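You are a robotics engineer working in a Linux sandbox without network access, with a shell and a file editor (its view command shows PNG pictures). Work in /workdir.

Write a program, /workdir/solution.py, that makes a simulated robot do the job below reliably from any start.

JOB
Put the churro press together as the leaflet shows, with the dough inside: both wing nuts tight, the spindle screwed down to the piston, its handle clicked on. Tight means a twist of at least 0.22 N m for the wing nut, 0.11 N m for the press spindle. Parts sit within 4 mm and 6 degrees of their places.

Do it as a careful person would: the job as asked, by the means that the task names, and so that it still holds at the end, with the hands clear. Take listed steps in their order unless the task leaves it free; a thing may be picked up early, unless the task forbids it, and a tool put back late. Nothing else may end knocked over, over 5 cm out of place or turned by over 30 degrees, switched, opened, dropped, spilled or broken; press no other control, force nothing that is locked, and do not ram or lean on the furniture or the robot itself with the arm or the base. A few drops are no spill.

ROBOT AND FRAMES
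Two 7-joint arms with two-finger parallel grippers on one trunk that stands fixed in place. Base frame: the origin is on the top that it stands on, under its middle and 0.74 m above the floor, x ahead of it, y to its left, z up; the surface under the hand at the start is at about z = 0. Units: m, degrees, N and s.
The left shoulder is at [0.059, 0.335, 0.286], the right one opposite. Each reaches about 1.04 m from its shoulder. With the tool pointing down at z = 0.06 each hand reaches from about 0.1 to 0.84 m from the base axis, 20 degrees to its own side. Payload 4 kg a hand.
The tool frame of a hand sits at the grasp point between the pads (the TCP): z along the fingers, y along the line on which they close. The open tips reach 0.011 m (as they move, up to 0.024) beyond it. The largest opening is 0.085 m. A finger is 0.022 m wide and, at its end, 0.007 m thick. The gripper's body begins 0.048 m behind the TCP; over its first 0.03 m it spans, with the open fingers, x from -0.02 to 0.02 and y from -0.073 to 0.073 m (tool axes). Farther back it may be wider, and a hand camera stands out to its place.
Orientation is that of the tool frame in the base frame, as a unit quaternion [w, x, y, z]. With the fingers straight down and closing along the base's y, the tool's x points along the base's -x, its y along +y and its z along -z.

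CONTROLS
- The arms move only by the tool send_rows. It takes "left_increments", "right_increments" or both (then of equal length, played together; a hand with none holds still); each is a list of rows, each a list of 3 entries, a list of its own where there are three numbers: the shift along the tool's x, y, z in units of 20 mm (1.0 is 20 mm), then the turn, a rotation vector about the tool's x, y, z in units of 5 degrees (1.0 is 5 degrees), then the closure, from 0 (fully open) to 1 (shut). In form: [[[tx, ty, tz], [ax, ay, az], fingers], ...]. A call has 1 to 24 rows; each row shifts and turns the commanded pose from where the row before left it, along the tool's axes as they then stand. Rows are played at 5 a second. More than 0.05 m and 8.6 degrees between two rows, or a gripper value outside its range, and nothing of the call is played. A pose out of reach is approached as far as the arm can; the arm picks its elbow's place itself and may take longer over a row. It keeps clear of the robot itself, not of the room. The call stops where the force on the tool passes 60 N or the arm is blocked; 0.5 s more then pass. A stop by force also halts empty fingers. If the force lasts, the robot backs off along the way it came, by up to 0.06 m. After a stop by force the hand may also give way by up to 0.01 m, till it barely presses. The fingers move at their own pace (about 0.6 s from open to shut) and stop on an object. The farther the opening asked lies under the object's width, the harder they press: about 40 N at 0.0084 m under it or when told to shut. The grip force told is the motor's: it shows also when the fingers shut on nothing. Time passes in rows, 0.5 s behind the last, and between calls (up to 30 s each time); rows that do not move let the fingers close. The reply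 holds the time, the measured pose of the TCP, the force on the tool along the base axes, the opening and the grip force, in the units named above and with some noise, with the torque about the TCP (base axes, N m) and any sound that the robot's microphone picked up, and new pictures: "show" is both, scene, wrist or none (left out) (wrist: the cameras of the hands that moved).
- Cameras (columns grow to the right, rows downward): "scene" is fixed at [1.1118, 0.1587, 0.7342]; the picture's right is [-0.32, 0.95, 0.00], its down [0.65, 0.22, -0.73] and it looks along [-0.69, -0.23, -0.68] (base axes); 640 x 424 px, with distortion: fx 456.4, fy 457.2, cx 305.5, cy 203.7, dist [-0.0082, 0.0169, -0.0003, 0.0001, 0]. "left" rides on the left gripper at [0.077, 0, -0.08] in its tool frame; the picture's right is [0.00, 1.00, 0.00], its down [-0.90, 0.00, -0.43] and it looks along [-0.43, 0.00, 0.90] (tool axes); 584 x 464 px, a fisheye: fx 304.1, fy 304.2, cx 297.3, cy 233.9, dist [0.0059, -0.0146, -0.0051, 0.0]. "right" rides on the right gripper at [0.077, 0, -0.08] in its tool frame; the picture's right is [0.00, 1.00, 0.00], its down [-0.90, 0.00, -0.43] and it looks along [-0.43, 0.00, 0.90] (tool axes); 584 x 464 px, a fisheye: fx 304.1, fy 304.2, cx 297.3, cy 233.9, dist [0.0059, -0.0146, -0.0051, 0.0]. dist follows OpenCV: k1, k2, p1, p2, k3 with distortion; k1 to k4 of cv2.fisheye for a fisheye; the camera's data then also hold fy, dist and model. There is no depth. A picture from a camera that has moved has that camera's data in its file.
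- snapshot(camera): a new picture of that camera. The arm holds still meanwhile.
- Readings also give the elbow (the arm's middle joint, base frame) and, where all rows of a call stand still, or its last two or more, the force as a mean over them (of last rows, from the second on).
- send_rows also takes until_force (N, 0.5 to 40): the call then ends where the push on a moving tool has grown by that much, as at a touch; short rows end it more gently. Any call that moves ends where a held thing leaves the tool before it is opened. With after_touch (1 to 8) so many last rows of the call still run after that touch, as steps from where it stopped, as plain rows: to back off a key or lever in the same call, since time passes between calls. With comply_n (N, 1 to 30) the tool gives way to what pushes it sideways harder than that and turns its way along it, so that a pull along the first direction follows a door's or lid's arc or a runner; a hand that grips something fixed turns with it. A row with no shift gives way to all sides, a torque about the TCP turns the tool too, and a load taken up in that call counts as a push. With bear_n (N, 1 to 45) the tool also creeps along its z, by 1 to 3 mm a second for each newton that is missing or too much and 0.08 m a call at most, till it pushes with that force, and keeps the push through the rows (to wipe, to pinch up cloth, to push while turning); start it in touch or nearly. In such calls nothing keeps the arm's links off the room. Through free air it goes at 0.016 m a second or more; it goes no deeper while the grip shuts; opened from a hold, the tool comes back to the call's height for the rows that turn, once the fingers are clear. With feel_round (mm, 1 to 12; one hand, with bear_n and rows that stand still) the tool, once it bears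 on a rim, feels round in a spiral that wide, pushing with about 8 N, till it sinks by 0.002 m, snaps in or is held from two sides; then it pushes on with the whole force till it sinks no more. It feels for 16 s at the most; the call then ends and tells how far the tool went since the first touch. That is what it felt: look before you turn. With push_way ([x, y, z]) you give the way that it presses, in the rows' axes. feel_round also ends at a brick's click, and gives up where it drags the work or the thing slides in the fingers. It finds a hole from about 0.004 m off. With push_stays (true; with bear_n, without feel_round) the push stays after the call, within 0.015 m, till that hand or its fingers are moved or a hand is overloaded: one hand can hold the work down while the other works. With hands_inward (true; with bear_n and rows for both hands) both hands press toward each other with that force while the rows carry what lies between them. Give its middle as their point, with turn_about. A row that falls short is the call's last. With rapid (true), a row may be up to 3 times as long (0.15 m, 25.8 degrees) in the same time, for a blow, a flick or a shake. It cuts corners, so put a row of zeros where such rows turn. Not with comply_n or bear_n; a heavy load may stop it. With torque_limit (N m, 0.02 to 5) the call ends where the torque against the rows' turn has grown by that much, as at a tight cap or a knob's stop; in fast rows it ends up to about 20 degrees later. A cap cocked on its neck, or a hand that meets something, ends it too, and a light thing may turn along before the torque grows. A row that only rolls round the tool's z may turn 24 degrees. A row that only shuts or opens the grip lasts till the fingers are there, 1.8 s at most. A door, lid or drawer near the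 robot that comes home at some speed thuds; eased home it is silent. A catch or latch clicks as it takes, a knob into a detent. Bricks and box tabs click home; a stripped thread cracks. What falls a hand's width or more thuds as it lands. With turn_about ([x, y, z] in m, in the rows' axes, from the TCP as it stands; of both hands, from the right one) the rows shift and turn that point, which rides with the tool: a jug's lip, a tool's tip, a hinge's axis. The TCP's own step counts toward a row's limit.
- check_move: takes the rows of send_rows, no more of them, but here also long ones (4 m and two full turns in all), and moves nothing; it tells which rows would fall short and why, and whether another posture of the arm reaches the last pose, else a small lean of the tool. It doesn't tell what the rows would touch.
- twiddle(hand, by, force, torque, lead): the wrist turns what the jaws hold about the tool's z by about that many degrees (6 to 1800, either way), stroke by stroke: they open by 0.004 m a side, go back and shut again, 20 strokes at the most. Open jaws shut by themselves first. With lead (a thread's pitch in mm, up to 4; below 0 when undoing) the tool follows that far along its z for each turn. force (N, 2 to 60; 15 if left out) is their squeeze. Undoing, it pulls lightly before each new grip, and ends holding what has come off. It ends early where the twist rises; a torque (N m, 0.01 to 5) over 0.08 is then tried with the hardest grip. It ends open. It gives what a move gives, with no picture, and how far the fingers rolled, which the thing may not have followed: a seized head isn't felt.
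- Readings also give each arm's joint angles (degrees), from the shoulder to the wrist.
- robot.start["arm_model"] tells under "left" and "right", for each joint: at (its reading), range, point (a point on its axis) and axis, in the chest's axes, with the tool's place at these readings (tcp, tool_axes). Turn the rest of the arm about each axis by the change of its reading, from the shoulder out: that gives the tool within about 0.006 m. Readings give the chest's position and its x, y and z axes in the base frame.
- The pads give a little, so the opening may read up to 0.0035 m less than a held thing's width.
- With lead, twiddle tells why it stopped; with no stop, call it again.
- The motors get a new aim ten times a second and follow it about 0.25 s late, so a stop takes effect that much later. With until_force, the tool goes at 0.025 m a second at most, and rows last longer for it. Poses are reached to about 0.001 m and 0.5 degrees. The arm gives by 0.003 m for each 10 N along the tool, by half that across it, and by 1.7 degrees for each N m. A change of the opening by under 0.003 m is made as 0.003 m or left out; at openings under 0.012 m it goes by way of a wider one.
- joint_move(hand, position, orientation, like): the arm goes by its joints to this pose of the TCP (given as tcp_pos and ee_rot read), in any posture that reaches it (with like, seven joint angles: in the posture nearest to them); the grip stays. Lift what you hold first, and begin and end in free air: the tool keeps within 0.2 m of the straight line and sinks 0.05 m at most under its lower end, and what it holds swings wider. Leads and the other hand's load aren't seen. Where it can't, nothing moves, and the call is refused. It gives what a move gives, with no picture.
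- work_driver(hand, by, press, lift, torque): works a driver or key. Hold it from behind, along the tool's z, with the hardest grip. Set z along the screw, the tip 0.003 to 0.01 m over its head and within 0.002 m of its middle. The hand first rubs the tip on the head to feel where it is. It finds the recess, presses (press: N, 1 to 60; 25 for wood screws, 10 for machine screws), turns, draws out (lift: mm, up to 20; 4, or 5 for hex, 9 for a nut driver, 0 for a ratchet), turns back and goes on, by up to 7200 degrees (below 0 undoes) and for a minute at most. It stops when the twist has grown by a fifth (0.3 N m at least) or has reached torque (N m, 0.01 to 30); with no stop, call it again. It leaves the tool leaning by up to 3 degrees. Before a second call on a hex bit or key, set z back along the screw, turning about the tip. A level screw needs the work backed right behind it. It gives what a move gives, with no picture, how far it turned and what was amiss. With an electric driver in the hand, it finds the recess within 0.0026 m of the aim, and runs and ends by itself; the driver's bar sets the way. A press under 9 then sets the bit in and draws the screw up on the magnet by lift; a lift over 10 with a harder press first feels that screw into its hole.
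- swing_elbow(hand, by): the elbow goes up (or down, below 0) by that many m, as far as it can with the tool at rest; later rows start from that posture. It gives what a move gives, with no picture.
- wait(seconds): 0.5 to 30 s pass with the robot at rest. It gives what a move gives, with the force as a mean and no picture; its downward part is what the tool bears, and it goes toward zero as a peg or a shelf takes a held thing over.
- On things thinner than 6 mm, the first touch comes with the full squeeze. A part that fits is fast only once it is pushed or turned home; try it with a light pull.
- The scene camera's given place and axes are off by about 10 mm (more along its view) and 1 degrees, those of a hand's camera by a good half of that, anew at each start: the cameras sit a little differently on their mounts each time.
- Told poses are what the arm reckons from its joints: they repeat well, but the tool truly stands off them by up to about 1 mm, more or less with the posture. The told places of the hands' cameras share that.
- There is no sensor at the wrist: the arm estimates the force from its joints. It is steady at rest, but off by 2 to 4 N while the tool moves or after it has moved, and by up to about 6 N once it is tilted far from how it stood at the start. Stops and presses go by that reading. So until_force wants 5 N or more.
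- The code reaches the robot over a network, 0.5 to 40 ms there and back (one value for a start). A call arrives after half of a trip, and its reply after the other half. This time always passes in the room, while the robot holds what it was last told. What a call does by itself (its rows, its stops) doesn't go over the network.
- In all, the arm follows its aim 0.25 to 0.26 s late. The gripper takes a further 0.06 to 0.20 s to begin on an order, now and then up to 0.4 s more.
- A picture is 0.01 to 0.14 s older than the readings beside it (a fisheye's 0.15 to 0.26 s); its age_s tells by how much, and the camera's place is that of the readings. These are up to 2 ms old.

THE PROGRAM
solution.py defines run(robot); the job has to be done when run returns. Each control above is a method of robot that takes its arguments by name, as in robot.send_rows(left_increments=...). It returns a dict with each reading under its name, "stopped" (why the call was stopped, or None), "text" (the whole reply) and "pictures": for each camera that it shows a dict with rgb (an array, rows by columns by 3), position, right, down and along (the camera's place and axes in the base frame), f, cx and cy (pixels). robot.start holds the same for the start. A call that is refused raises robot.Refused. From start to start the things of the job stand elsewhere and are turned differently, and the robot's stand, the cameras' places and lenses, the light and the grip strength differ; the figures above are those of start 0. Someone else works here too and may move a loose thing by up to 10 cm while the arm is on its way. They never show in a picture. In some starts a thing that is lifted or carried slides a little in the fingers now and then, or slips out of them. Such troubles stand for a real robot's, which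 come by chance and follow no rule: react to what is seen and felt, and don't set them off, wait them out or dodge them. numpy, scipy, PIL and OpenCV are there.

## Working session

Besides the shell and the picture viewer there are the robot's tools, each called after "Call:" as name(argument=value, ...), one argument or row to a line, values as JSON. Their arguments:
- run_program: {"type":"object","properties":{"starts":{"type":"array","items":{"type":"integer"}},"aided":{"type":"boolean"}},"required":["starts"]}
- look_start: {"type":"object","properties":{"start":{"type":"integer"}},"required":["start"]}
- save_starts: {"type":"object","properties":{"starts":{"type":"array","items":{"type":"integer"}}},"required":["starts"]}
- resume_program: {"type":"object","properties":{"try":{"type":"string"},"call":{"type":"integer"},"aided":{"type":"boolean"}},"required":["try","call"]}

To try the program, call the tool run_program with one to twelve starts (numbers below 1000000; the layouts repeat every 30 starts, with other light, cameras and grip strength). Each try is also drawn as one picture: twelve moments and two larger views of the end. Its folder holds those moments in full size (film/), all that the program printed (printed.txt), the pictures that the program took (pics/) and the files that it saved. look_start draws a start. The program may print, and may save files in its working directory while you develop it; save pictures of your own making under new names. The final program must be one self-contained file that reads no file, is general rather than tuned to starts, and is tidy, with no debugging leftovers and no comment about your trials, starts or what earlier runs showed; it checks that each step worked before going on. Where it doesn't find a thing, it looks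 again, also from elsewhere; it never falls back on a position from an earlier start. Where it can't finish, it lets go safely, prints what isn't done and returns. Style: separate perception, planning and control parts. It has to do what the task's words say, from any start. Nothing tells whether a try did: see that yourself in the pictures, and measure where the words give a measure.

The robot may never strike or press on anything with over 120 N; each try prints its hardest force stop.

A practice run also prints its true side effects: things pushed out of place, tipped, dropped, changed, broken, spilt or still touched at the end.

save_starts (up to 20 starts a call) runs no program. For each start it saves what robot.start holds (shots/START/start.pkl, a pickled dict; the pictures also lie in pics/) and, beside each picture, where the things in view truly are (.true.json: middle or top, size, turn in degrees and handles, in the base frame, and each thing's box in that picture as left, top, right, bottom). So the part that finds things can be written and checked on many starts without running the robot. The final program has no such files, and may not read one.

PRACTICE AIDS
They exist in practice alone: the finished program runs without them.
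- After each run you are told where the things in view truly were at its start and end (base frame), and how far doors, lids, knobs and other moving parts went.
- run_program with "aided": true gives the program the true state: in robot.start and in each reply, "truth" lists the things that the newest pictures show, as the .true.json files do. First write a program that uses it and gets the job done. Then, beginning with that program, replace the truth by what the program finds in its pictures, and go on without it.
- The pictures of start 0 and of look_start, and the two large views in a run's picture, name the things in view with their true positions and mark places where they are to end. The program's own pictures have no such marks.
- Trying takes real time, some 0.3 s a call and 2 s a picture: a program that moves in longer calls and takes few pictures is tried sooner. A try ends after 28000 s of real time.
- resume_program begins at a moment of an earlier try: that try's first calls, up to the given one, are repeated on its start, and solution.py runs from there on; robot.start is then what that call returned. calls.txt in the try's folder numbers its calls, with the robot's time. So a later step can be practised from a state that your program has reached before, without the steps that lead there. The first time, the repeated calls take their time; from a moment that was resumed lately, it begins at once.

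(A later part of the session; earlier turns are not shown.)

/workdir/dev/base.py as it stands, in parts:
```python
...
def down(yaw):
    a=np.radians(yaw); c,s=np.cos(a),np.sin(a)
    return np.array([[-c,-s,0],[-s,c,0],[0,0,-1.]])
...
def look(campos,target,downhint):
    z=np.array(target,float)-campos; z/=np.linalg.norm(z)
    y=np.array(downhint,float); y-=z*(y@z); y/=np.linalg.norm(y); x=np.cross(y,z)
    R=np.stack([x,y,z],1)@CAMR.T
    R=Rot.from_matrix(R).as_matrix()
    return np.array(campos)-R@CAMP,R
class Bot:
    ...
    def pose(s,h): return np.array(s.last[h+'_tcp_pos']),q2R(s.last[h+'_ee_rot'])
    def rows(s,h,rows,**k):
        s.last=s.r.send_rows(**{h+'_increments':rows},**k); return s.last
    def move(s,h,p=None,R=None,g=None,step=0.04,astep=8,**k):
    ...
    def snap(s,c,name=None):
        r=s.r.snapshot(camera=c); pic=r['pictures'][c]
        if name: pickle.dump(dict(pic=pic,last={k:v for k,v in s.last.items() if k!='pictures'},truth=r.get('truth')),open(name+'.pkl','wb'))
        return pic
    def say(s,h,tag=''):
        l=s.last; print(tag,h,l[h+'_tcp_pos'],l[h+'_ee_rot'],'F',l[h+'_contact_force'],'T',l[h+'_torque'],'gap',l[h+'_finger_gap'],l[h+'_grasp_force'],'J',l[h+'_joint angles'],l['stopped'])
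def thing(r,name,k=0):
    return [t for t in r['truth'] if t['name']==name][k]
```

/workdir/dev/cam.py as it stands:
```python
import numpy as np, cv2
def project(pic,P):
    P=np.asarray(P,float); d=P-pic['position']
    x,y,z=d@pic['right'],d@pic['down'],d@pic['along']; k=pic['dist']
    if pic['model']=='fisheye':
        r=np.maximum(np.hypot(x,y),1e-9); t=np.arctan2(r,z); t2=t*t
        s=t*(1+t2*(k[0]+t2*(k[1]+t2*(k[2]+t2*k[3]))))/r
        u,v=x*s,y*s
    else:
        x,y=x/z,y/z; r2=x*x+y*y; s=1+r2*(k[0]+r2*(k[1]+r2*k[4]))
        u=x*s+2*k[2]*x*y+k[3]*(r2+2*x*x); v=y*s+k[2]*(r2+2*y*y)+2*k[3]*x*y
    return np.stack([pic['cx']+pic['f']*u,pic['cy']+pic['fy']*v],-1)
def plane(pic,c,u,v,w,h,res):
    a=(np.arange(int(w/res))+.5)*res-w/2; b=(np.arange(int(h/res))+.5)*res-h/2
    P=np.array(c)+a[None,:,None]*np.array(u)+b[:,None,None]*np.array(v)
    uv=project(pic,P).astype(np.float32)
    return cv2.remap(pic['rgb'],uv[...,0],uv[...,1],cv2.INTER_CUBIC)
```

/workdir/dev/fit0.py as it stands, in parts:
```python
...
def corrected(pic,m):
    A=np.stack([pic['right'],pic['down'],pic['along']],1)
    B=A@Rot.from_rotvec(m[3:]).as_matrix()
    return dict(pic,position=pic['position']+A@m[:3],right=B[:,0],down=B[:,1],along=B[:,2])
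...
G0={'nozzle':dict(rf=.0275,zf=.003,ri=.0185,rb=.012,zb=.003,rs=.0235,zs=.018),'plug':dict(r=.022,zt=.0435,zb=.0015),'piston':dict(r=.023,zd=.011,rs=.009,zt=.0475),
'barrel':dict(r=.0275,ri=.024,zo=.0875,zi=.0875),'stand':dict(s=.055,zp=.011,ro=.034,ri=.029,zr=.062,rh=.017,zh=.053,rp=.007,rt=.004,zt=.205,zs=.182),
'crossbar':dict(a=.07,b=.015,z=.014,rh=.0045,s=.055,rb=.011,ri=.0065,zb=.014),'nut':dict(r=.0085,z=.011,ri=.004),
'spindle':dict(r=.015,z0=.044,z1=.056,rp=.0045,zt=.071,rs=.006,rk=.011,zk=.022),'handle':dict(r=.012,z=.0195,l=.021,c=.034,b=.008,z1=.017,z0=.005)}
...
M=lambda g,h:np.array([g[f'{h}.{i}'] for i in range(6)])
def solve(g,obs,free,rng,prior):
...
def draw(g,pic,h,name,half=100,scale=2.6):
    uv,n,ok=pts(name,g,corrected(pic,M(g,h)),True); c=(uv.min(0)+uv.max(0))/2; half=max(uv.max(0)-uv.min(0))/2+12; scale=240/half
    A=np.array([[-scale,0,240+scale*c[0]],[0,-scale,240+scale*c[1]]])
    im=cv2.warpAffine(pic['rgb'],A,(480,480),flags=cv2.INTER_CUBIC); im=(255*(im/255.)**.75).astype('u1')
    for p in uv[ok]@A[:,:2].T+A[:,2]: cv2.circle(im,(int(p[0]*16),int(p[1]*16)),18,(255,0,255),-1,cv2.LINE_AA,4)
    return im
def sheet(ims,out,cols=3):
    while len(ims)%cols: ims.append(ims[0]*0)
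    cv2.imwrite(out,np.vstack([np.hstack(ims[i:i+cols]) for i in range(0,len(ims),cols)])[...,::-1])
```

View /workdir/pics/fit_right.png

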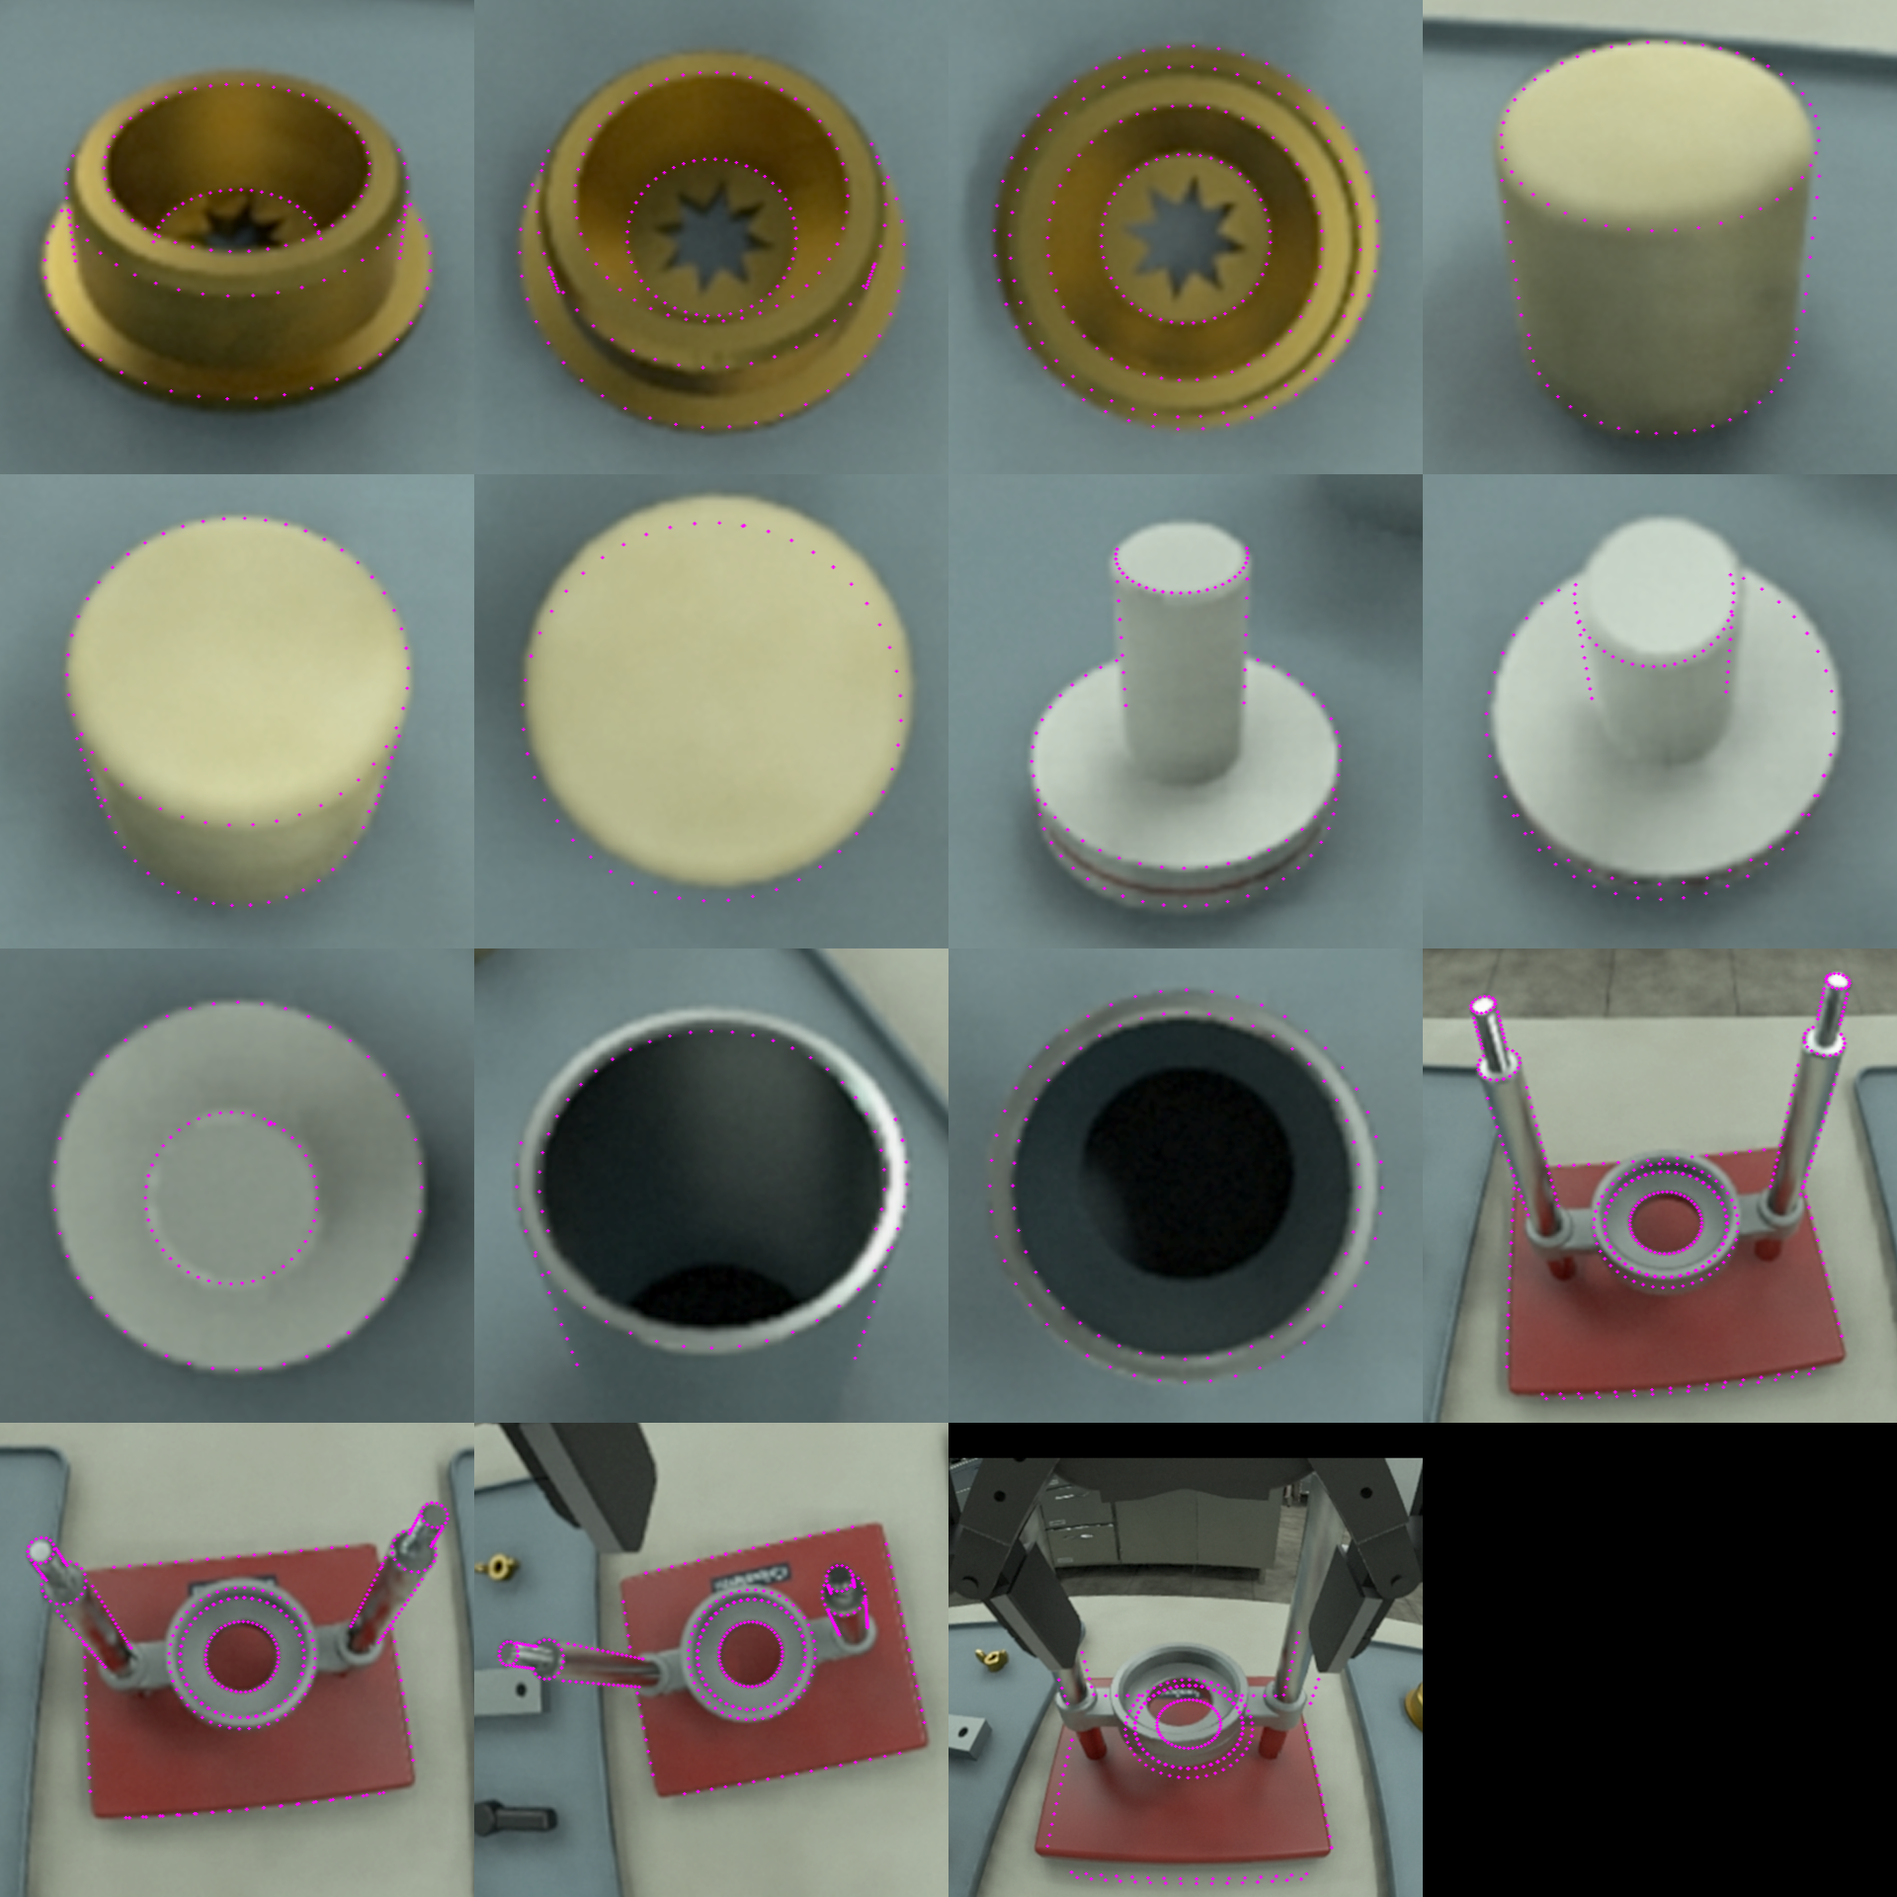

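```bash
cd /workdir; cat > dev/e3.py <<'E'
def run(robot):
    b=Bot(robot)
    def view(h,name,t,az,el,d):
        a=np.radians(az); e=np.radians(el)
        f=np.array([np.cos(a),np.sin(a),0])
        cp=t-f*np.cos(e)*d+np.array([0,0,1])*np.sin(e)*d
        p,R=look(cp,t,f*np.sin(e)+np.array([0,0,1])*np.cos(e))
        b.move(h,p,R); b.say(h,name+str(el))
        b.last=robot.wait(seconds=0.6); b.say(h,'   ')
        b.snap(h,f'{name}_{az}_{el}')
    b.move('left',[0.45,0.45,0.40])
    t=np.array(thing(robot.start,'churro press stand')['centre'])
    for az,el in ((-90,65),(-45,50),(0,65),(45,55),(90,65)):
        view('right','stand',t+[0,0,0.08],az,el,0.19)
    b.move('right',[0.52,-0.23,0.3],down(60))
    for az,el in ((60,65),(0,50),(-60,65),(-120,60)):
        view('right','trayA',np.array([0.53,-0.23,0.03]),az,el,0.22)
    for az,el in ((-120,60),(-30,65),(60,50)):
        view('right','trayA2',np.array([0.60,-0.22,0.02]),az,el,0.17)
    b.move('right',[0.45,-0.2,0.3],down(0))
    b.move('right',[0.45,-0.35,0.35],down(0))
    b.move('left',[0.55,0.28,0.2])
    for az,el in ((0,65),(60,65),(120,65),(150,55)):
        view('left','trayB',np.array([0.55,0.27,0.01]),az,el,0.19)
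    for az,el in ((150,55),(60,45)):
        view('left','spin',np.array([0.453,0.354,0.05]),az,el,0.14)
    b.move('left',[0.5,0.2,0.35],down(90))
    b.move('left',[0.5,0.12,0.35],down(90))
    # look at left gripper with the right camera
    tgt=np.array([0.5,0.10,0.44])
    for i,cp in enumerate(([0.5,-0.2,0.50],)):
        p,R=look(np.array(cp),tgt,[0,0,1]); print(p)
        b.move('right',p,R); b.say('right')
    for i,(yaw,g) in enumerate(((90,0),(45,0),(0,0),(0,0.45),(0,1))):
        b.move('left',None,down(yaw),g=g); b.last=robot.wait(seconds=1); b.say('left')
        b.snap('right',f'grip{i}')
        if i>1: b.snap('left',f'fing{i}')
E
cat dev/base.py dev/e3.py > solution.py
```

```text
(no output)
```

Call:
run_program(
  starts=[3],
  aided=true,
)

```text
start 3: the program ran to its end; ended at 92 s after 80 calls; force stops 0; side effects: none; picture: runs/006_start3/film.png
truly, at the start (base frame, m): churro press stand middle [0.541, 0.035, 0.103], turned 96.0 degrees; star nozzle middle [0.6, -0.17, 0.014], turned 90.0 degrees; press barrel middle [0.45, -0.285, 0.048], turned 90.0 degrees; churro dough plug middle [0.6, -0.285, 0.027], turned 90.0 degrees; press piston middle [0.45, -0.17, 0.028], turned 90.0 degrees; press crossbar middle [0.54, 0.256, 0.011], turned 88.0 degrees; wing nut middle [0.624, 0.219, 0.014], turned 88.0 degrees; wing nut middle [0.627, 0.319, 0.014], turned 88.0 degrees; press spindle middle [0.453, 0.354, 0.04], turned 88.0 degrees; press handle middle [0.455, 0.244, 0.014], turned 88.0 degrees; churro press tray middle [0.525, -0.23, 0.006], turned 90.0 degrees; churro press tray middle [0.531, 0.281, 0.013], turned 88.0 degrees; leaflet middle [0.226, -0.044, 0.133], turned 90.0 degrees
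truly, at the end (base frame, m): churro press stand middle [0.541, 0.035, 0.103], turned 96.0 degrees; star nozzle middle [0.6, -0.17, 0.014], turned 90.0 degrees; press barrel middle [0.45, -0.285, 0.048], turned 90.0 degrees; churro dough plug middle [0.6, -0.285, 0.027], turned 90.0 degrees; press piston middle [0.45, -0.17, 0.028], turned 90.0 degrees; press crossbar middle [0.54, 0.256, 0.011], turned 88.0 degrees; wing nut middle [0.624, 0.219, 0.014], turned 88.0 degrees; wing nut middle [0.627, 0.319, 0.014], turned 88.0 degrees; press spindle middle [0.453, 0.354, 0.04], turned 88.0 degrees; press handle middle [0.455, 0.244, 0.014], turned 88.0 degrees; churro press tray middle [0.531, 0.281, 0.013], turned 88.0 degrees; leaflet middle [0.226, -0.044, 0.133], turned 90.0 degrees
truly, parts that move: burger press plunger slides from 0 (shut) to 85 (open) mm: -0 at the start, -0 to -0 on the way, -0 at the end; salad spinner lid turns from 0 (shut) to 105 (open) degrees: -0 at the start, -0 to -0 on the way, -0 at the end; salad spinner crank turns from 0 (shut) to 360 (open) degrees: -0 at the start, -0 to -0 on the way, -0 at the end; salad spinner basket turns from 0 (shut) to 360 (open) degrees: -0 at the start, -0 to -0 on the way, -0 at the end
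0851 0.1 J [-15.9, 44.5, -38.7, 92.5, 32.1, 54.9, 86.4] None
trayB65 left [0.552, 0.2662, 0.1009] [0.003, 0.867, -0.498, 0.004] F [0.7, -0.1, 1.3] T [-0.07, -0.15, 0.16] gap 0.0851 0.1 J [-7.2, 40.4, -22.7, 92.8, 18.3, 50.3, 37.3] None
    left [0.552, 0.2667, 0.1009] [0.003, 0.867, -0.498, 0.003] F [0.6, 0.0, 1.3] T [-0.07, -0.15, 0.16] gap 0.0851 0.1 J [-7.2, 40.4, -22.8, 92.8, 18.4, 50.3, 37.4] None
trayB55 left [0.5666, 0.2597, 0.1005] [-0.022, 0.963, -0.258, -0.08] F [0.8, 0.3, -0.6] T [-0.12, -0.06, 0.17] gap 0.0851 0.2 J [3.1, 46.1, -12.3, 78.6, 13.0, 65.7, 11.2] None
    left [0.5667, 0.2602, 0.1004] [-0.023, 0.962, -0.259, -0.079] F [0.8, 0.6, -0.2] T [-0.18, -0.08, 0.16] gap 0.0851 0.1 J [3.1, 46.0, -12.3, 78.7, 13.0, 65.5, 11.3] None
spin55 left [0.4451, 0.3587, 0.0982] [-0.02, 0.962, -0.259, -0.08] F [-0.3, -1.0, -0.1] T [0.15, -0.14, 0.04] gap 0.0851 0.1 J [-9.1, 33.1, -12.1, 106.7, 14.2, 50.1, 18.6] None
    left [0.4453, 0.3583, 0.0978] [-0.02, 0.962, -0.259, -0.08] F [-0.2, -1.1, -0.1] T [0.16, -0.13, 0.02] gap 0.0851 0.0 J [-9.0, 33.2, -12.0, 106.6, 14.2, 50.3, 18.5] None
spin45 left [0.4528, 0.354, 0.0994] [0.145, -0.494, 0.853, 0.083] F [-1.2, -1.5, 0.8] T [0.08, -0.29, 0.04] gap 0.0851 0.0 J [-5.4, 28.6, -21.3, 122.4, 52.5, 36.9, 62.2] None
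    left [0.4528, 0.354, 0.0994] [0.146, -0.494, 0.853, 0.085] F [-1.3, -1.6, 0.9] T [0.07, -0.31, 0.03] gap 0.0851 0.1 J [-5.4, 28.6, -21.3, 122.4, 52.5, 36.9, 62.2] None
[ 0.5        -0.08982808  0.5138256 ]
 right [0.4938, -0.1211, 0.4962] [0.29, -0.571, 0.71, 0.291] F [-0.9, -1.4, 0.8] T [0.26, -0.2, -0.01] gap 0.0851 0.0 J [-10.4, 75.2, -165.4, 75.5, 82.7, 117.3, 175.0] None
 left [0.5006, 0.1201, 0.3494] [-0.003, 0.709, -0.705, -0.001] F [-1.1, 0.4, -0.7] T [-0.13, -0.24, -0.03] gap 0.0851 0.0 J [6.9, 27.9, -33.2, 66.5, 15.2, 89.7, 52.6] None
 left [0.5006, 0.1203, 0.3498] [0.001, -0.383, 0.924, 0.001] F [-1.7, -0.3, -2.2] T [0.11, -0.27, 0.07] gap 0.0851 0.1 J [2.0, 29.9, -43.2, 66.4, 20.1, 90.8, 94.2] None
 left [0.5004, 0.12, 0.3497] [0.003, -0.001, 1.0, -0.002] F [0.0, 0.5, -1.7] T [-0.12, -0.09, 0.03] gap 0.0851 0.0 J [-3.1, 33.0, -55.2, 66.6, 26.6, 92.3, 134.1] None
 left [0.5005, 0.12, 0.3496] [-0.002, -0.001, 1.0, 0.0] F [0.4, 0.1, -1.6] T [-0.06, -0.08, 0.05] gap 0.0473 0.0 J [-2.7, 33.4, -55.0, 66.0, 26.7, 93.1, 134.1] None
 left [0.5004, 0.1198, 0.3498] [-0.001, 0.003, 1.0, 0.0] F [0.2, -0.4, -2.1] T [0.0, -0.06, 0.03] gap 0.0 30.7 J [-2.8, 33.4, -55.1, 66.0, 26.8, 93.1, 134.6] None
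```

```bash
cd /workdir; cat > dev/geo.py <<'E'
from fit0 import *
g={f'{n}.{k}':v for n,d in G0.items() for k,v in d.items()}
g.update({'stand.zr':.069,'stand.zh':.061,'stand.zs':.179})
for n,(x,y,z,a) in dict(stand=(.541,.035,0,95.6),nozzle=(.6,-.17,.004,0),barrel=(.45,-.285,.004,0),plug=(.6,-.285,.004,0),piston=(.45,-.17,.004,0),crossbar=(.54,.256,.004,88),nut=(.627,.319,.004,88),spindle=(.453,.354,.004,88),handle=(.455,.244,.004,88)).items():
    g.update({n+'.x':x,n+'.y':y,n+'.Z':z,n+'.yaw':np.radians(a)})
for h in ('left','right'):
    for i in range(6): g[f'{h}.{i}']=0.
L=lambda n:[pickle.load(open(f,'rb'))['pic'] for f in sorted(glob.glob(f'../runs/006_start3/{n}_*.pkl'))]
L5=lambda n:[pickle.load(open(f,'rb'))['pic'] for f in sorted(glob.glob(f'../runs/005_start3/{n}_*.pkl'))]
prior=dict(g)
for h,names in (('right',['nozzle','plug','piston','barrel','stand']),('left',['crossbar','nut','spindle','handle'])):
    if h=='right': obs=[(p,h,'stand') for p in L('stand')]+[(p,h,n) for n in names[:4] for p in L('trayA')+L('trayA2')]
    else: obs=[(p,h,n) for n in names for p in L('trayB')]+[(p,h,'spindle') for p in L('spin')]+[(p,h,n) for n in names for p in L5(n)[:3]]
    cam=[f'{h}.{i}' for i in range(6)]
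    for rng in (14,12,10,8,6,4,3): print(h,rng,solve(g,obs,cam,rng,prior),np.round(M(g,h)*1e3,1))
    free=cam+[n+k for n in names for k in ('.x','.y')]+[n+'.yaw' for n in names if n in('stand','crossbar','handle')]+[f'{n}.{k}' for n in names for k in G0[n]]
    for rng in (4,3,3,2,2): print(h,rng,solve(g,obs,free,rng,prior),np.round(M(g,h)*1e3,1))
    for n in names: print(n,{k.split('.')[1]:round(float(v)*1e3,1) for k,v in g.items() if k.startswith(n+'.')})
    sheet([cv2.resize(draw(g,*o),(320,320),interpolation=cv2.INTER_AREA) for o in obs],f'../pics/fit_{h}.png',6)
pickle.dump(g,open('g3.pkl','wb'))
E
cd dev; time python3 geo.py; python3 -c "
import pickle,cv2,numpy as np
ims=[pickle.load(open(f'../runs/006_start3/{n}.pkl','rb'))['pic']['rgb'][::-1,::-1] for n in 'grip0 grip1 grip2 fing2 fing3 fing4'.split()]
cv2.imwrite('../pics/t.png',np.vstack([np.hstack(ims[:3]),np.hstack(ims[3:])])[...,::-1])"
```

```text
right 14 2.2124777794351065 [-0.9  4.5  0.5 -3.9  7.1  3.8]
right 12 1.120312158800381 [-1.6  6.3  1.7 -0.2  9.8  3.6]
right 10 1.01721252895323 [-1.5  6.4  1.8 -0.1  9.5  3.6]
right 8 0.9476055888210961 [-1.5  6.4  1.8 -0.4  9.3  3.6]
right 6 0.8563578296745733 [-1.5  6.4  1.7 -0.6  9.1  3.5]
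right 4 0.7662753057033396 [-1.4  6.3  1.8 -1.1  8.8  3.5]
right 3 0.7188973435218508 [-1.4  6.2  1.8 -1.7  8.4  3.4]
right 4 0.32999561445790987 [-1.4  5.7  2.2 -3.7  9.5  4.5]
right 3 0.2622399297783297 [-1.4  5.7  2.3 -3.8  9.5  4.5]
right 3 0.24031842371230325 [-1.4  5.7  2.2 -3.8  9.5  4.6]
right 2 0.2212658361736145 [-1.4  5.7  2.2 -4.1  9.4  4.5]
right 2 0.22068799985035176 [-1.4  5.7  2.2 -4.1  9.4  4.5]
nozzle {'rf': 27.9, 'zf': 1.1, 'ri': 17.8, 'rb': 12.0, 'zb': 4.9, 'rs': 23.1, 'zs': 17.6, 'x': 600.8, 'y': -169.7, 'Z': 4.0, 'yaw': 0.0}
plug {'r': 22.3, 'zt': 43.0, 'zb': 1.8, 'x': 600.9, 'y': -284.9, 'Z': 4.0, 'yaw': 0.0}
piston {'r': 23.3, 'zd': 11.5, 'rs': 8.9, 'zt': 46.2, 'x': 450.6, 'y': -169.8, 'Z': 4.0, 'yaw': 0.0}
barrel {'r': 27.2, 'ri': 23.9, 'zo': 87.2, 'zi': 86.4, 'x': 450.6, 'y': -284.8, 'Z': 4.0, 'yaw': 0.0}
stand {'s': 55.2, 'zp': 11.6, 'ro': 34.3, 'ri': 30.4, 'zr': 73.4, 'rh': 17.0, 'zh': 62.1, 'rp': 7.4, 'rt': 3.9, 'zt': 203.3, 'zs': 176.6, 'x': 542.1, 'y': 35.3, 'Z': 0.0, 'yaw': 1667.2}
left 14 1.6828936604644475 [-1.3 -1.  -9.6 -5.6  6.6 -4.3]
left 12 1.4073310940679769 [ -1.6  -1.2 -10.2  -6.6   8.5  -5. ]
left 10 1.3053050252580296 [ -1.7  -1.1 -10.2  -6.5   9.1  -4.7]
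left 8 1.2112009535365216 [ -1.7  -1.2 -10.2  -7.3   9.5  -4.3]
left 6 1.1090929035492894 [ -1.7  -1.3 -10.1  -7.9   9.4  -4. ]
left 4 0.9587593964600518 [ -1.7  -1.3 -10.2  -8.7   9.2  -3.9]
left 3 0.7927827460318054 [ -1.5  -1.5 -10.4  -9.9   8.6  -3.8]
left 4 0.46135411646364727 [-2.   0.6 -8.3  1.4  8.8 -7.2]
left 3 0.3743625170745993 [-2.3  1.2 -7.7  4.1 10.1 -8.5]
left 3 0.3730361574226734 [-2.4  1.3 -7.7  4.5 10.6 -8.8]
left 2 0.3342985726588563 [-2.5  1.3 -7.6  4.7 10.9 -9.1]
left 2 0.325634094741278 [-2.4  1.2 -7.6  4.6 10.8 -9.2]
crossbar {'a': 69.8, 'b': 14.9, 'z': 13.1, 'rh': 4.6, 's': 55.0, 'rb': 11.0, 'ri': 6.4, 'zb': 14.2, 'x': 541.6, 'y': 256.1, 'Z': 4.0, 'yaw': 1540.8}
nut {'r': 8.4, 'z': 11.0, 'ri': 4.4, 'x': 628.4, 'y': 318.4, 'Z': 4.0, 'yaw': 1535.9}
spindle {'r': 14.7, 'z0': 46.6, 'z1': 58.4, 'rp': 4.7, 'zt': 70.5, 'rs': 5.8, 'rk': 10.6, 'zk': 20.9, 'x': 454.1, 'y': 353.2, 'Z': 4.0, 'yaw': 1535.9}
handle {'r': 11.9, 'z': 17.6, 'l': 20.3, 'c': 33.7, 'b': 7.3, 'z1': 15.1, 'z0': 2.6, 'x': 456.2, 'y': 243.6, 'Z': 4.0, 'yaw': 1540.3}
real	0m36.541s
user	0m46.541s
sys	0m0.324s
```

View /workdir/pics/t.png

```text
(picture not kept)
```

```bash
cd /workdir/dev; python3 -c "
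from fit0 import *
from cam import plane
g=pickle.load(open('g3.pkl','rb'))
ims=[]
for n in ('grip0','grip2'):
    d=pickle.load(open(f'../runs/006_start3/{n}.pkl','rb')); pic=corrected(d['pic'],M(g,'right'))
    c=np.array(d['last']['left_tcp_pos'])
    res=0.0003
    im=plane(pic,c+[0,0,0.09],[-1,0,0],[0,0,-1],0.24,0.27,res)
    im=(255*(im/255.)**.5).astype('u1').copy()
    for x in range(-100,101,20):
        u=int((x/1000+0.12)/res); cv2.line(im,(u,0),(u,im.shape[0]),(255,0,255),1); cv2.putText(im,str(x),(u+2,12),0,.4,(255,255,0),1)
    for z in range(-40,221,20):
        v=int((0.09+0.135-z/1000)/res); cv2.line(im,(0,v),(im.shape[1],v),(255,0,255),1); cv2.putText(im,str(z),(2,v-2),0,.4,(255,255,0),1)
    ims.append(im); print(pic['position'],c)
cv2.imwrite('../pics/t.png',np.hstack(ims)[...,::-1])
"
```

```text
[ 0.47640421 -0.22665837  0.49579733] [0.5006 0.1201 0.3494]
[ 0.47640444 -0.22665837  0.49579733] [0.5004 0.12   0.3497]
```

View /workdir/pics/t.png

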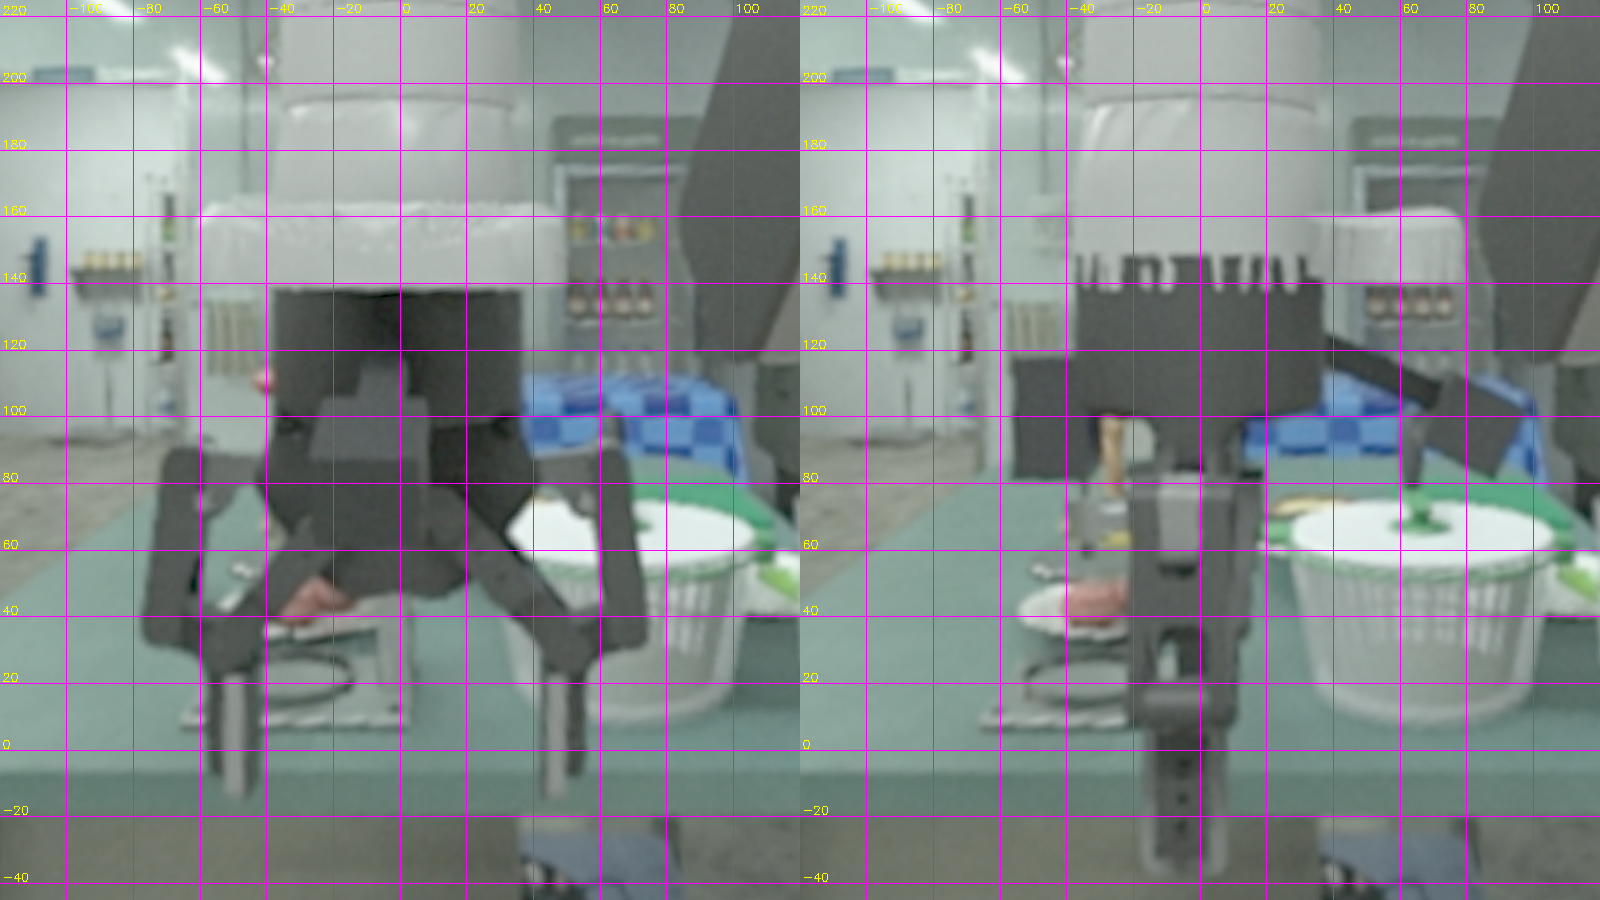

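```bash
cd /workdir; cat >> dev/base.py <<'E'
def tip(gap): return 0.011-0.044+np.sqrt(0.0575**2-(gap/2-0.0055)**2)
def clo(gap): return float(np.clip(1-gap/0.0855,0,1))
Z=[[0,0,0],[0,0,0]]
def grip(b,h,g,n=1):
    b.g[h]=g; b.rows(h,[Z+[g]]*n)
def fine(b,h,p,R,n=3):
    for i in range(n):
        b.move(h,p,R)
        q,Q=b.pose(h); e=(q-p)*1e3; a=np.degrees(Rot.from_matrix(R.T@Q).as_rotvec())
        print('   fine',np.round(e,2),np.round(a,2))
        if np.linalg.norm(e)<0.3 and np.linalg.norm(a)<0.4: break
def tr(b,*names):
    for t in b.r.snapshot(camera='scene')['truth']:
        if any(n in t['name'] for n in names): print('     T',t['name'],t['centre'],t['yaw'],t['tilt'],t['foot_top_z'],t['size'],{k:v for k,v in t.items() if k not in 'name centre yaw tilt foot_top_z size box'.split()})
def extra(b):
    import re
    print('   |',' | '.join(l for l in b.last['text'].split('\n') if not re.match(r'(left_|right_|chest|time_s)',l)))
E
cat > dev/e4.py <<'E'
def run(robot):
    b=Bot(robot); h='right'
    b.move('left',[0.45,0.45,0.35])
    S=np.array([0.5421,0.0353]); R=down(50.5)
    for name,xy,w,ht,depth,seat,g in (('nozzle',(0.6008,-0.1697),0.046,0.020,0.008,0.062,1),('barrel',(0.4506,-0.2848),0.055,0.088,0.025,0.065,1),('dough',(0.6009,-0.2849),0.044,0.045,0.014,0.082,None),('piston',(0.4506,-0.1698),0.018,0.048,0.016,0.127,1)):
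        print('=====',name)
        off=ht-depth+tip(w)
        b.move(h,[*xy,0.26],R,g=clo(w+0.025))
        b.move(h,[*xy,0.004+ht+0.04],R)
        b.snap(h,name+'_pre')
        fine(b,h,np.array([*xy,0.004+off]),R)
        b.say(h,'at')
        if g is None:
            for gap in (0.0505,0.047,0.0435):
                grip(b,h,clo(gap),3); b.say(h,f'gap{gap}')
        else: grip(b,h,g)
        b.say(h,'grip')
        b.move(h,[*xy,0.004+off+0.03],R,step=0.01); b.say(h,'lift'); b.snap(h,name+'_held'); tr(b,name)
        b.move(h,[*xy,0.215+off],R); b.move(h,[*S,0.215+off],R)
        z0={'nozzle':0.085,'barrel':0.092,'dough':0.162,'piston':0.162}[name]
        fine(b,h,np.array([*S,z0+off]),R); b.say(h,'over'); b.snap(h,name+'_over')
        z1=seat-0.004 if name!='dough' else 0.153-(ht-depth)+0.002
        b.move(h,[*S,z1+off],R,step=0.005,until_force=8); b.say(h,'down'); extra(b); print('bottom z',b.pose(h)[0][2]-off)
        tr(b,name)
        grip(b,h,clo(w+0.012)); extra(b); b.say(h,'open'); tr(b,name,'stand')
        b.move(h,[*S,0.26],R); b.snap(h,name+'_done')
E
cat dev/base.py dev/e4.py > solution.py
```

```text
(no output)
```

Call:
run_program(
  starts=[3],
  aided=true,
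)

```text
start 3: the program ran to its end; ended at 87 s after 90 calls; force stops 0; side effects: none; picture: runs/007_start3/film.png
truly, at the start (base frame, m): churro press stand middle [0.541, 0.035, 0.103], turned 96.0 degrees; star nozzle middle [0.6, -0.17, 0.014], turned 90.0 degrees; press barrel middle [0.45, -0.285, 0.048], turned 90.0 degrees; churro dough plug middle [0.6, -0.285, 0.027], turned 90.0 degrees; press piston middle [0.45, -0.17, 0.028], turned 90.0 degrees; press crossbar middle [0.54, 0.256, 0.011], turned 88.0 degrees; wing nut middle [0.624, 0.219, 0.014], turned 88.0 degrees; wing nut middle [0.627, 0.319, 0.014], turned 88.0 degrees; press spindle middle [0.453, 0.354, 0.04], turned 88.0 degrees; press handle middle [0.455, 0.244, 0.014], turned 88.0 degrees; churro press tray middle [0.525, -0.23, 0.006], turned 90.0 degrees; churro press tray middle [0.531, 0.281, 0.013], turned 88.0 degrees; leaflet middle [0.226, -0.044, 0.133], turned 90.0 degrees
truly, at the end (base frame, m): churro press stand middle [0.541, 0.035, 0.103], turned 96.0 degrees; star nozzle middle [0.542, 0.035, 0.073], turned 90.0 degrees; press barrel middle [0.53, -0.272, 0.048], turned 91.0 degrees; churro dough plug middle [0.599, -0.285, 0.027], turned 90.0 degrees; press piston middle [0.539, 0.037, 0.107], turned 98.0 degrees; press crossbar middle [0.54, 0.256, 0.011], turned 88.0 degrees; wing nut middle [0.624, 0.219, 0.014], turned 88.0 degrees; wing nut middle [0.627, 0.319, 0.014], turned 88.0 degrees; press spindle middle [0.453, 0.354, 0.04], turned 88.0 degrees; press handle middle [0.455, 0.244, 0.014], turned 88.0 degrees; churro press tray middle [0.531, 0.281, 0.013], turned 88.0 degrees; leaflet middle [0.226, -0.044, 0.133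], turned 90.0 degrees; churro press tray middle [0.525, -0.23, 0.006], turned 90.0 degrees; burger press plunger middle [0.64, 0.77, 0.302], slid to -0.0 (shut 0.0, open 0.085); salad spinner lid middle [0.355, 0.805, 0.255], turned to -0.0 degrees (shut 0.0, open 105.0); salad spinner basket middle [0.35, 0.805, 0.169], turned to -0.0 degrees (shut 0.0, open 360.0)
truly, parts that move: burger press plunger slides from 0 (shut) to 85 (open) mm: -0 at the start, -0 to -0 on the way, -0 at the end; salad spinner basket turns from 0 (shut) to 360 (open) degrees: -0 at the start, -0 to -0 on the way, -0 at the end; salad spinner lid turns from 0 (shut) to 105 (open) degrees: -0 at the start, -0 to -0 on the way, -0 at the end
158.1] None
   | right joints allow a turn about the tool's z of: [360.0, -10.0]
bottom z 0.12351824258431836
     T churro dough plug [0.599, -0.285, 0.027] 90.0 0 [0.004, 0.049] [0.044, 0.044, 0.045] {}
   | right joints allow a turn about the tool's z of: [360.0, -10.0]
open right [0.542, 0.0353, 0.1765] [0.0, -0.425, 0.905, 0.001] F [1.8, -0.4, 0.2] T [0.04, 0.46, 0.21] gap 0.0561 0.1 J [11.8, 71.1, -89.9, 59.1, 73.5, 99.4, 158.1] None
     T churro press stand [0.541, 0.035, 0.103] 96.0 0 [0.0, 0.205] [0.17, 0.14, 0.205] {}
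     T churro dough plug [0.599, -0.285, 0.027] 90.0 0 [0.004, 0.049] [0.044, 0.044, 0.045] {}
===== piston
   fine [ 0.4  -0.3   0.21] [-0.21 -0.1  -0.32]
   fine [ 0.2  -0.2   0.41] [ 0.35 -0.21  0.19]
   fine [-0.6   0.   -0.69] [-0.21 -0.1   0.19]
at right [0.45, -0.1698, 0.0597] [0.0, -0.425, 0.905, 0.002] F [-0.1, -1.0, -0.1] T [0.22, 0.04, 0.32] gap 0.0431 0.0 J [-20.5, 78.8, -91.7, 108.6, 78.8, 87.8, 142.3] None
grip right [0.4502, -0.1696, 0.0597] [-0.003, -0.425, 0.905, 0.0] F [-0.1, -0.6, -0.1] T [0.05, 0.02, 0.21] gap 0.0176 37.8 J [-20.2, 78.7, -91.5, 108.2, 78.5, 88.1, 142.4] None
lift right [0.4506, -0.1697, 0.0906] [-0.002, -0.429, 0.903, 0.0] F [-0.5, -1.1, -2.0] T [0.11, -0.16, 0.04] gap 0.0176 37.3 J [-20.4, 76.0, -94.4, 106.9, 75.2, 90.2, 143.8] None
     T press piston [0.45, -0.17, 0.059] 91.0 0 [0.035, 0.083] [0.046, 0.046, 0.048] {}
   fine [0.7  0.   0.31] [-0.01 -0.26 -0.07]
   fine [-0.3   0.2   0.21] [0.11 0.31 0.45]
   fine [-0.3   0.2   0.21] [ 0.11  0.31 -0.07]
over right [0.5418, 0.0355, 0.2186] [-0.002, -0.427, 0.904, -0.002] F [0.8, -0.5, -1.5] T [0.12, 0.2, 0.24] gap 0.0176 37.9 J [13.7, 67.6, -89.9, 53.8, 71.6, 103.3, 160.9] None
down right [0.5421, 0.035, 0.179] [0.001, -0.427, 0.904, 0.0] F [-1.3, -0.3, 0.4] T [0.18, -0.25, 0.24] gap 0.0176 38.4 J [11.9, 70.8, -89.9, 59.0, 73.4, 99.5, 158.3] None
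   | right joints allow a turn about the tool's z of: [360.0, -10.0]
bottom z 0.12260662059087302
     T press piston [0.542, 0.035, 0.147] 91.0 0 [0.123, 0.171] [0.046, 0.046, 0.048] {}
   | right joints allow a turn about the tool's z of: [360.0, -10.0]
open right [0.5418, 0.0352, 0.1789] [0.0, -0.427, 0.904, 0.003] F [-1.0, -0.1, 0.3] T [0.08, -0.07, 0.27] gap 0.0304 0.1 J [11.8, 70.9, -89.9, 58.9, 73.2, 99.5, 158.5] None
     T churro press stand [0.541, 0.035, 0.103] 96.0 0 [0.0, 0.205] [0.17, 0.14, 0.205] {}
     T press piston [0.539, 0.037, 0.107] 98.0 0 [0.083, 0.131] [0.046, 0.046, 0.048] {}
```

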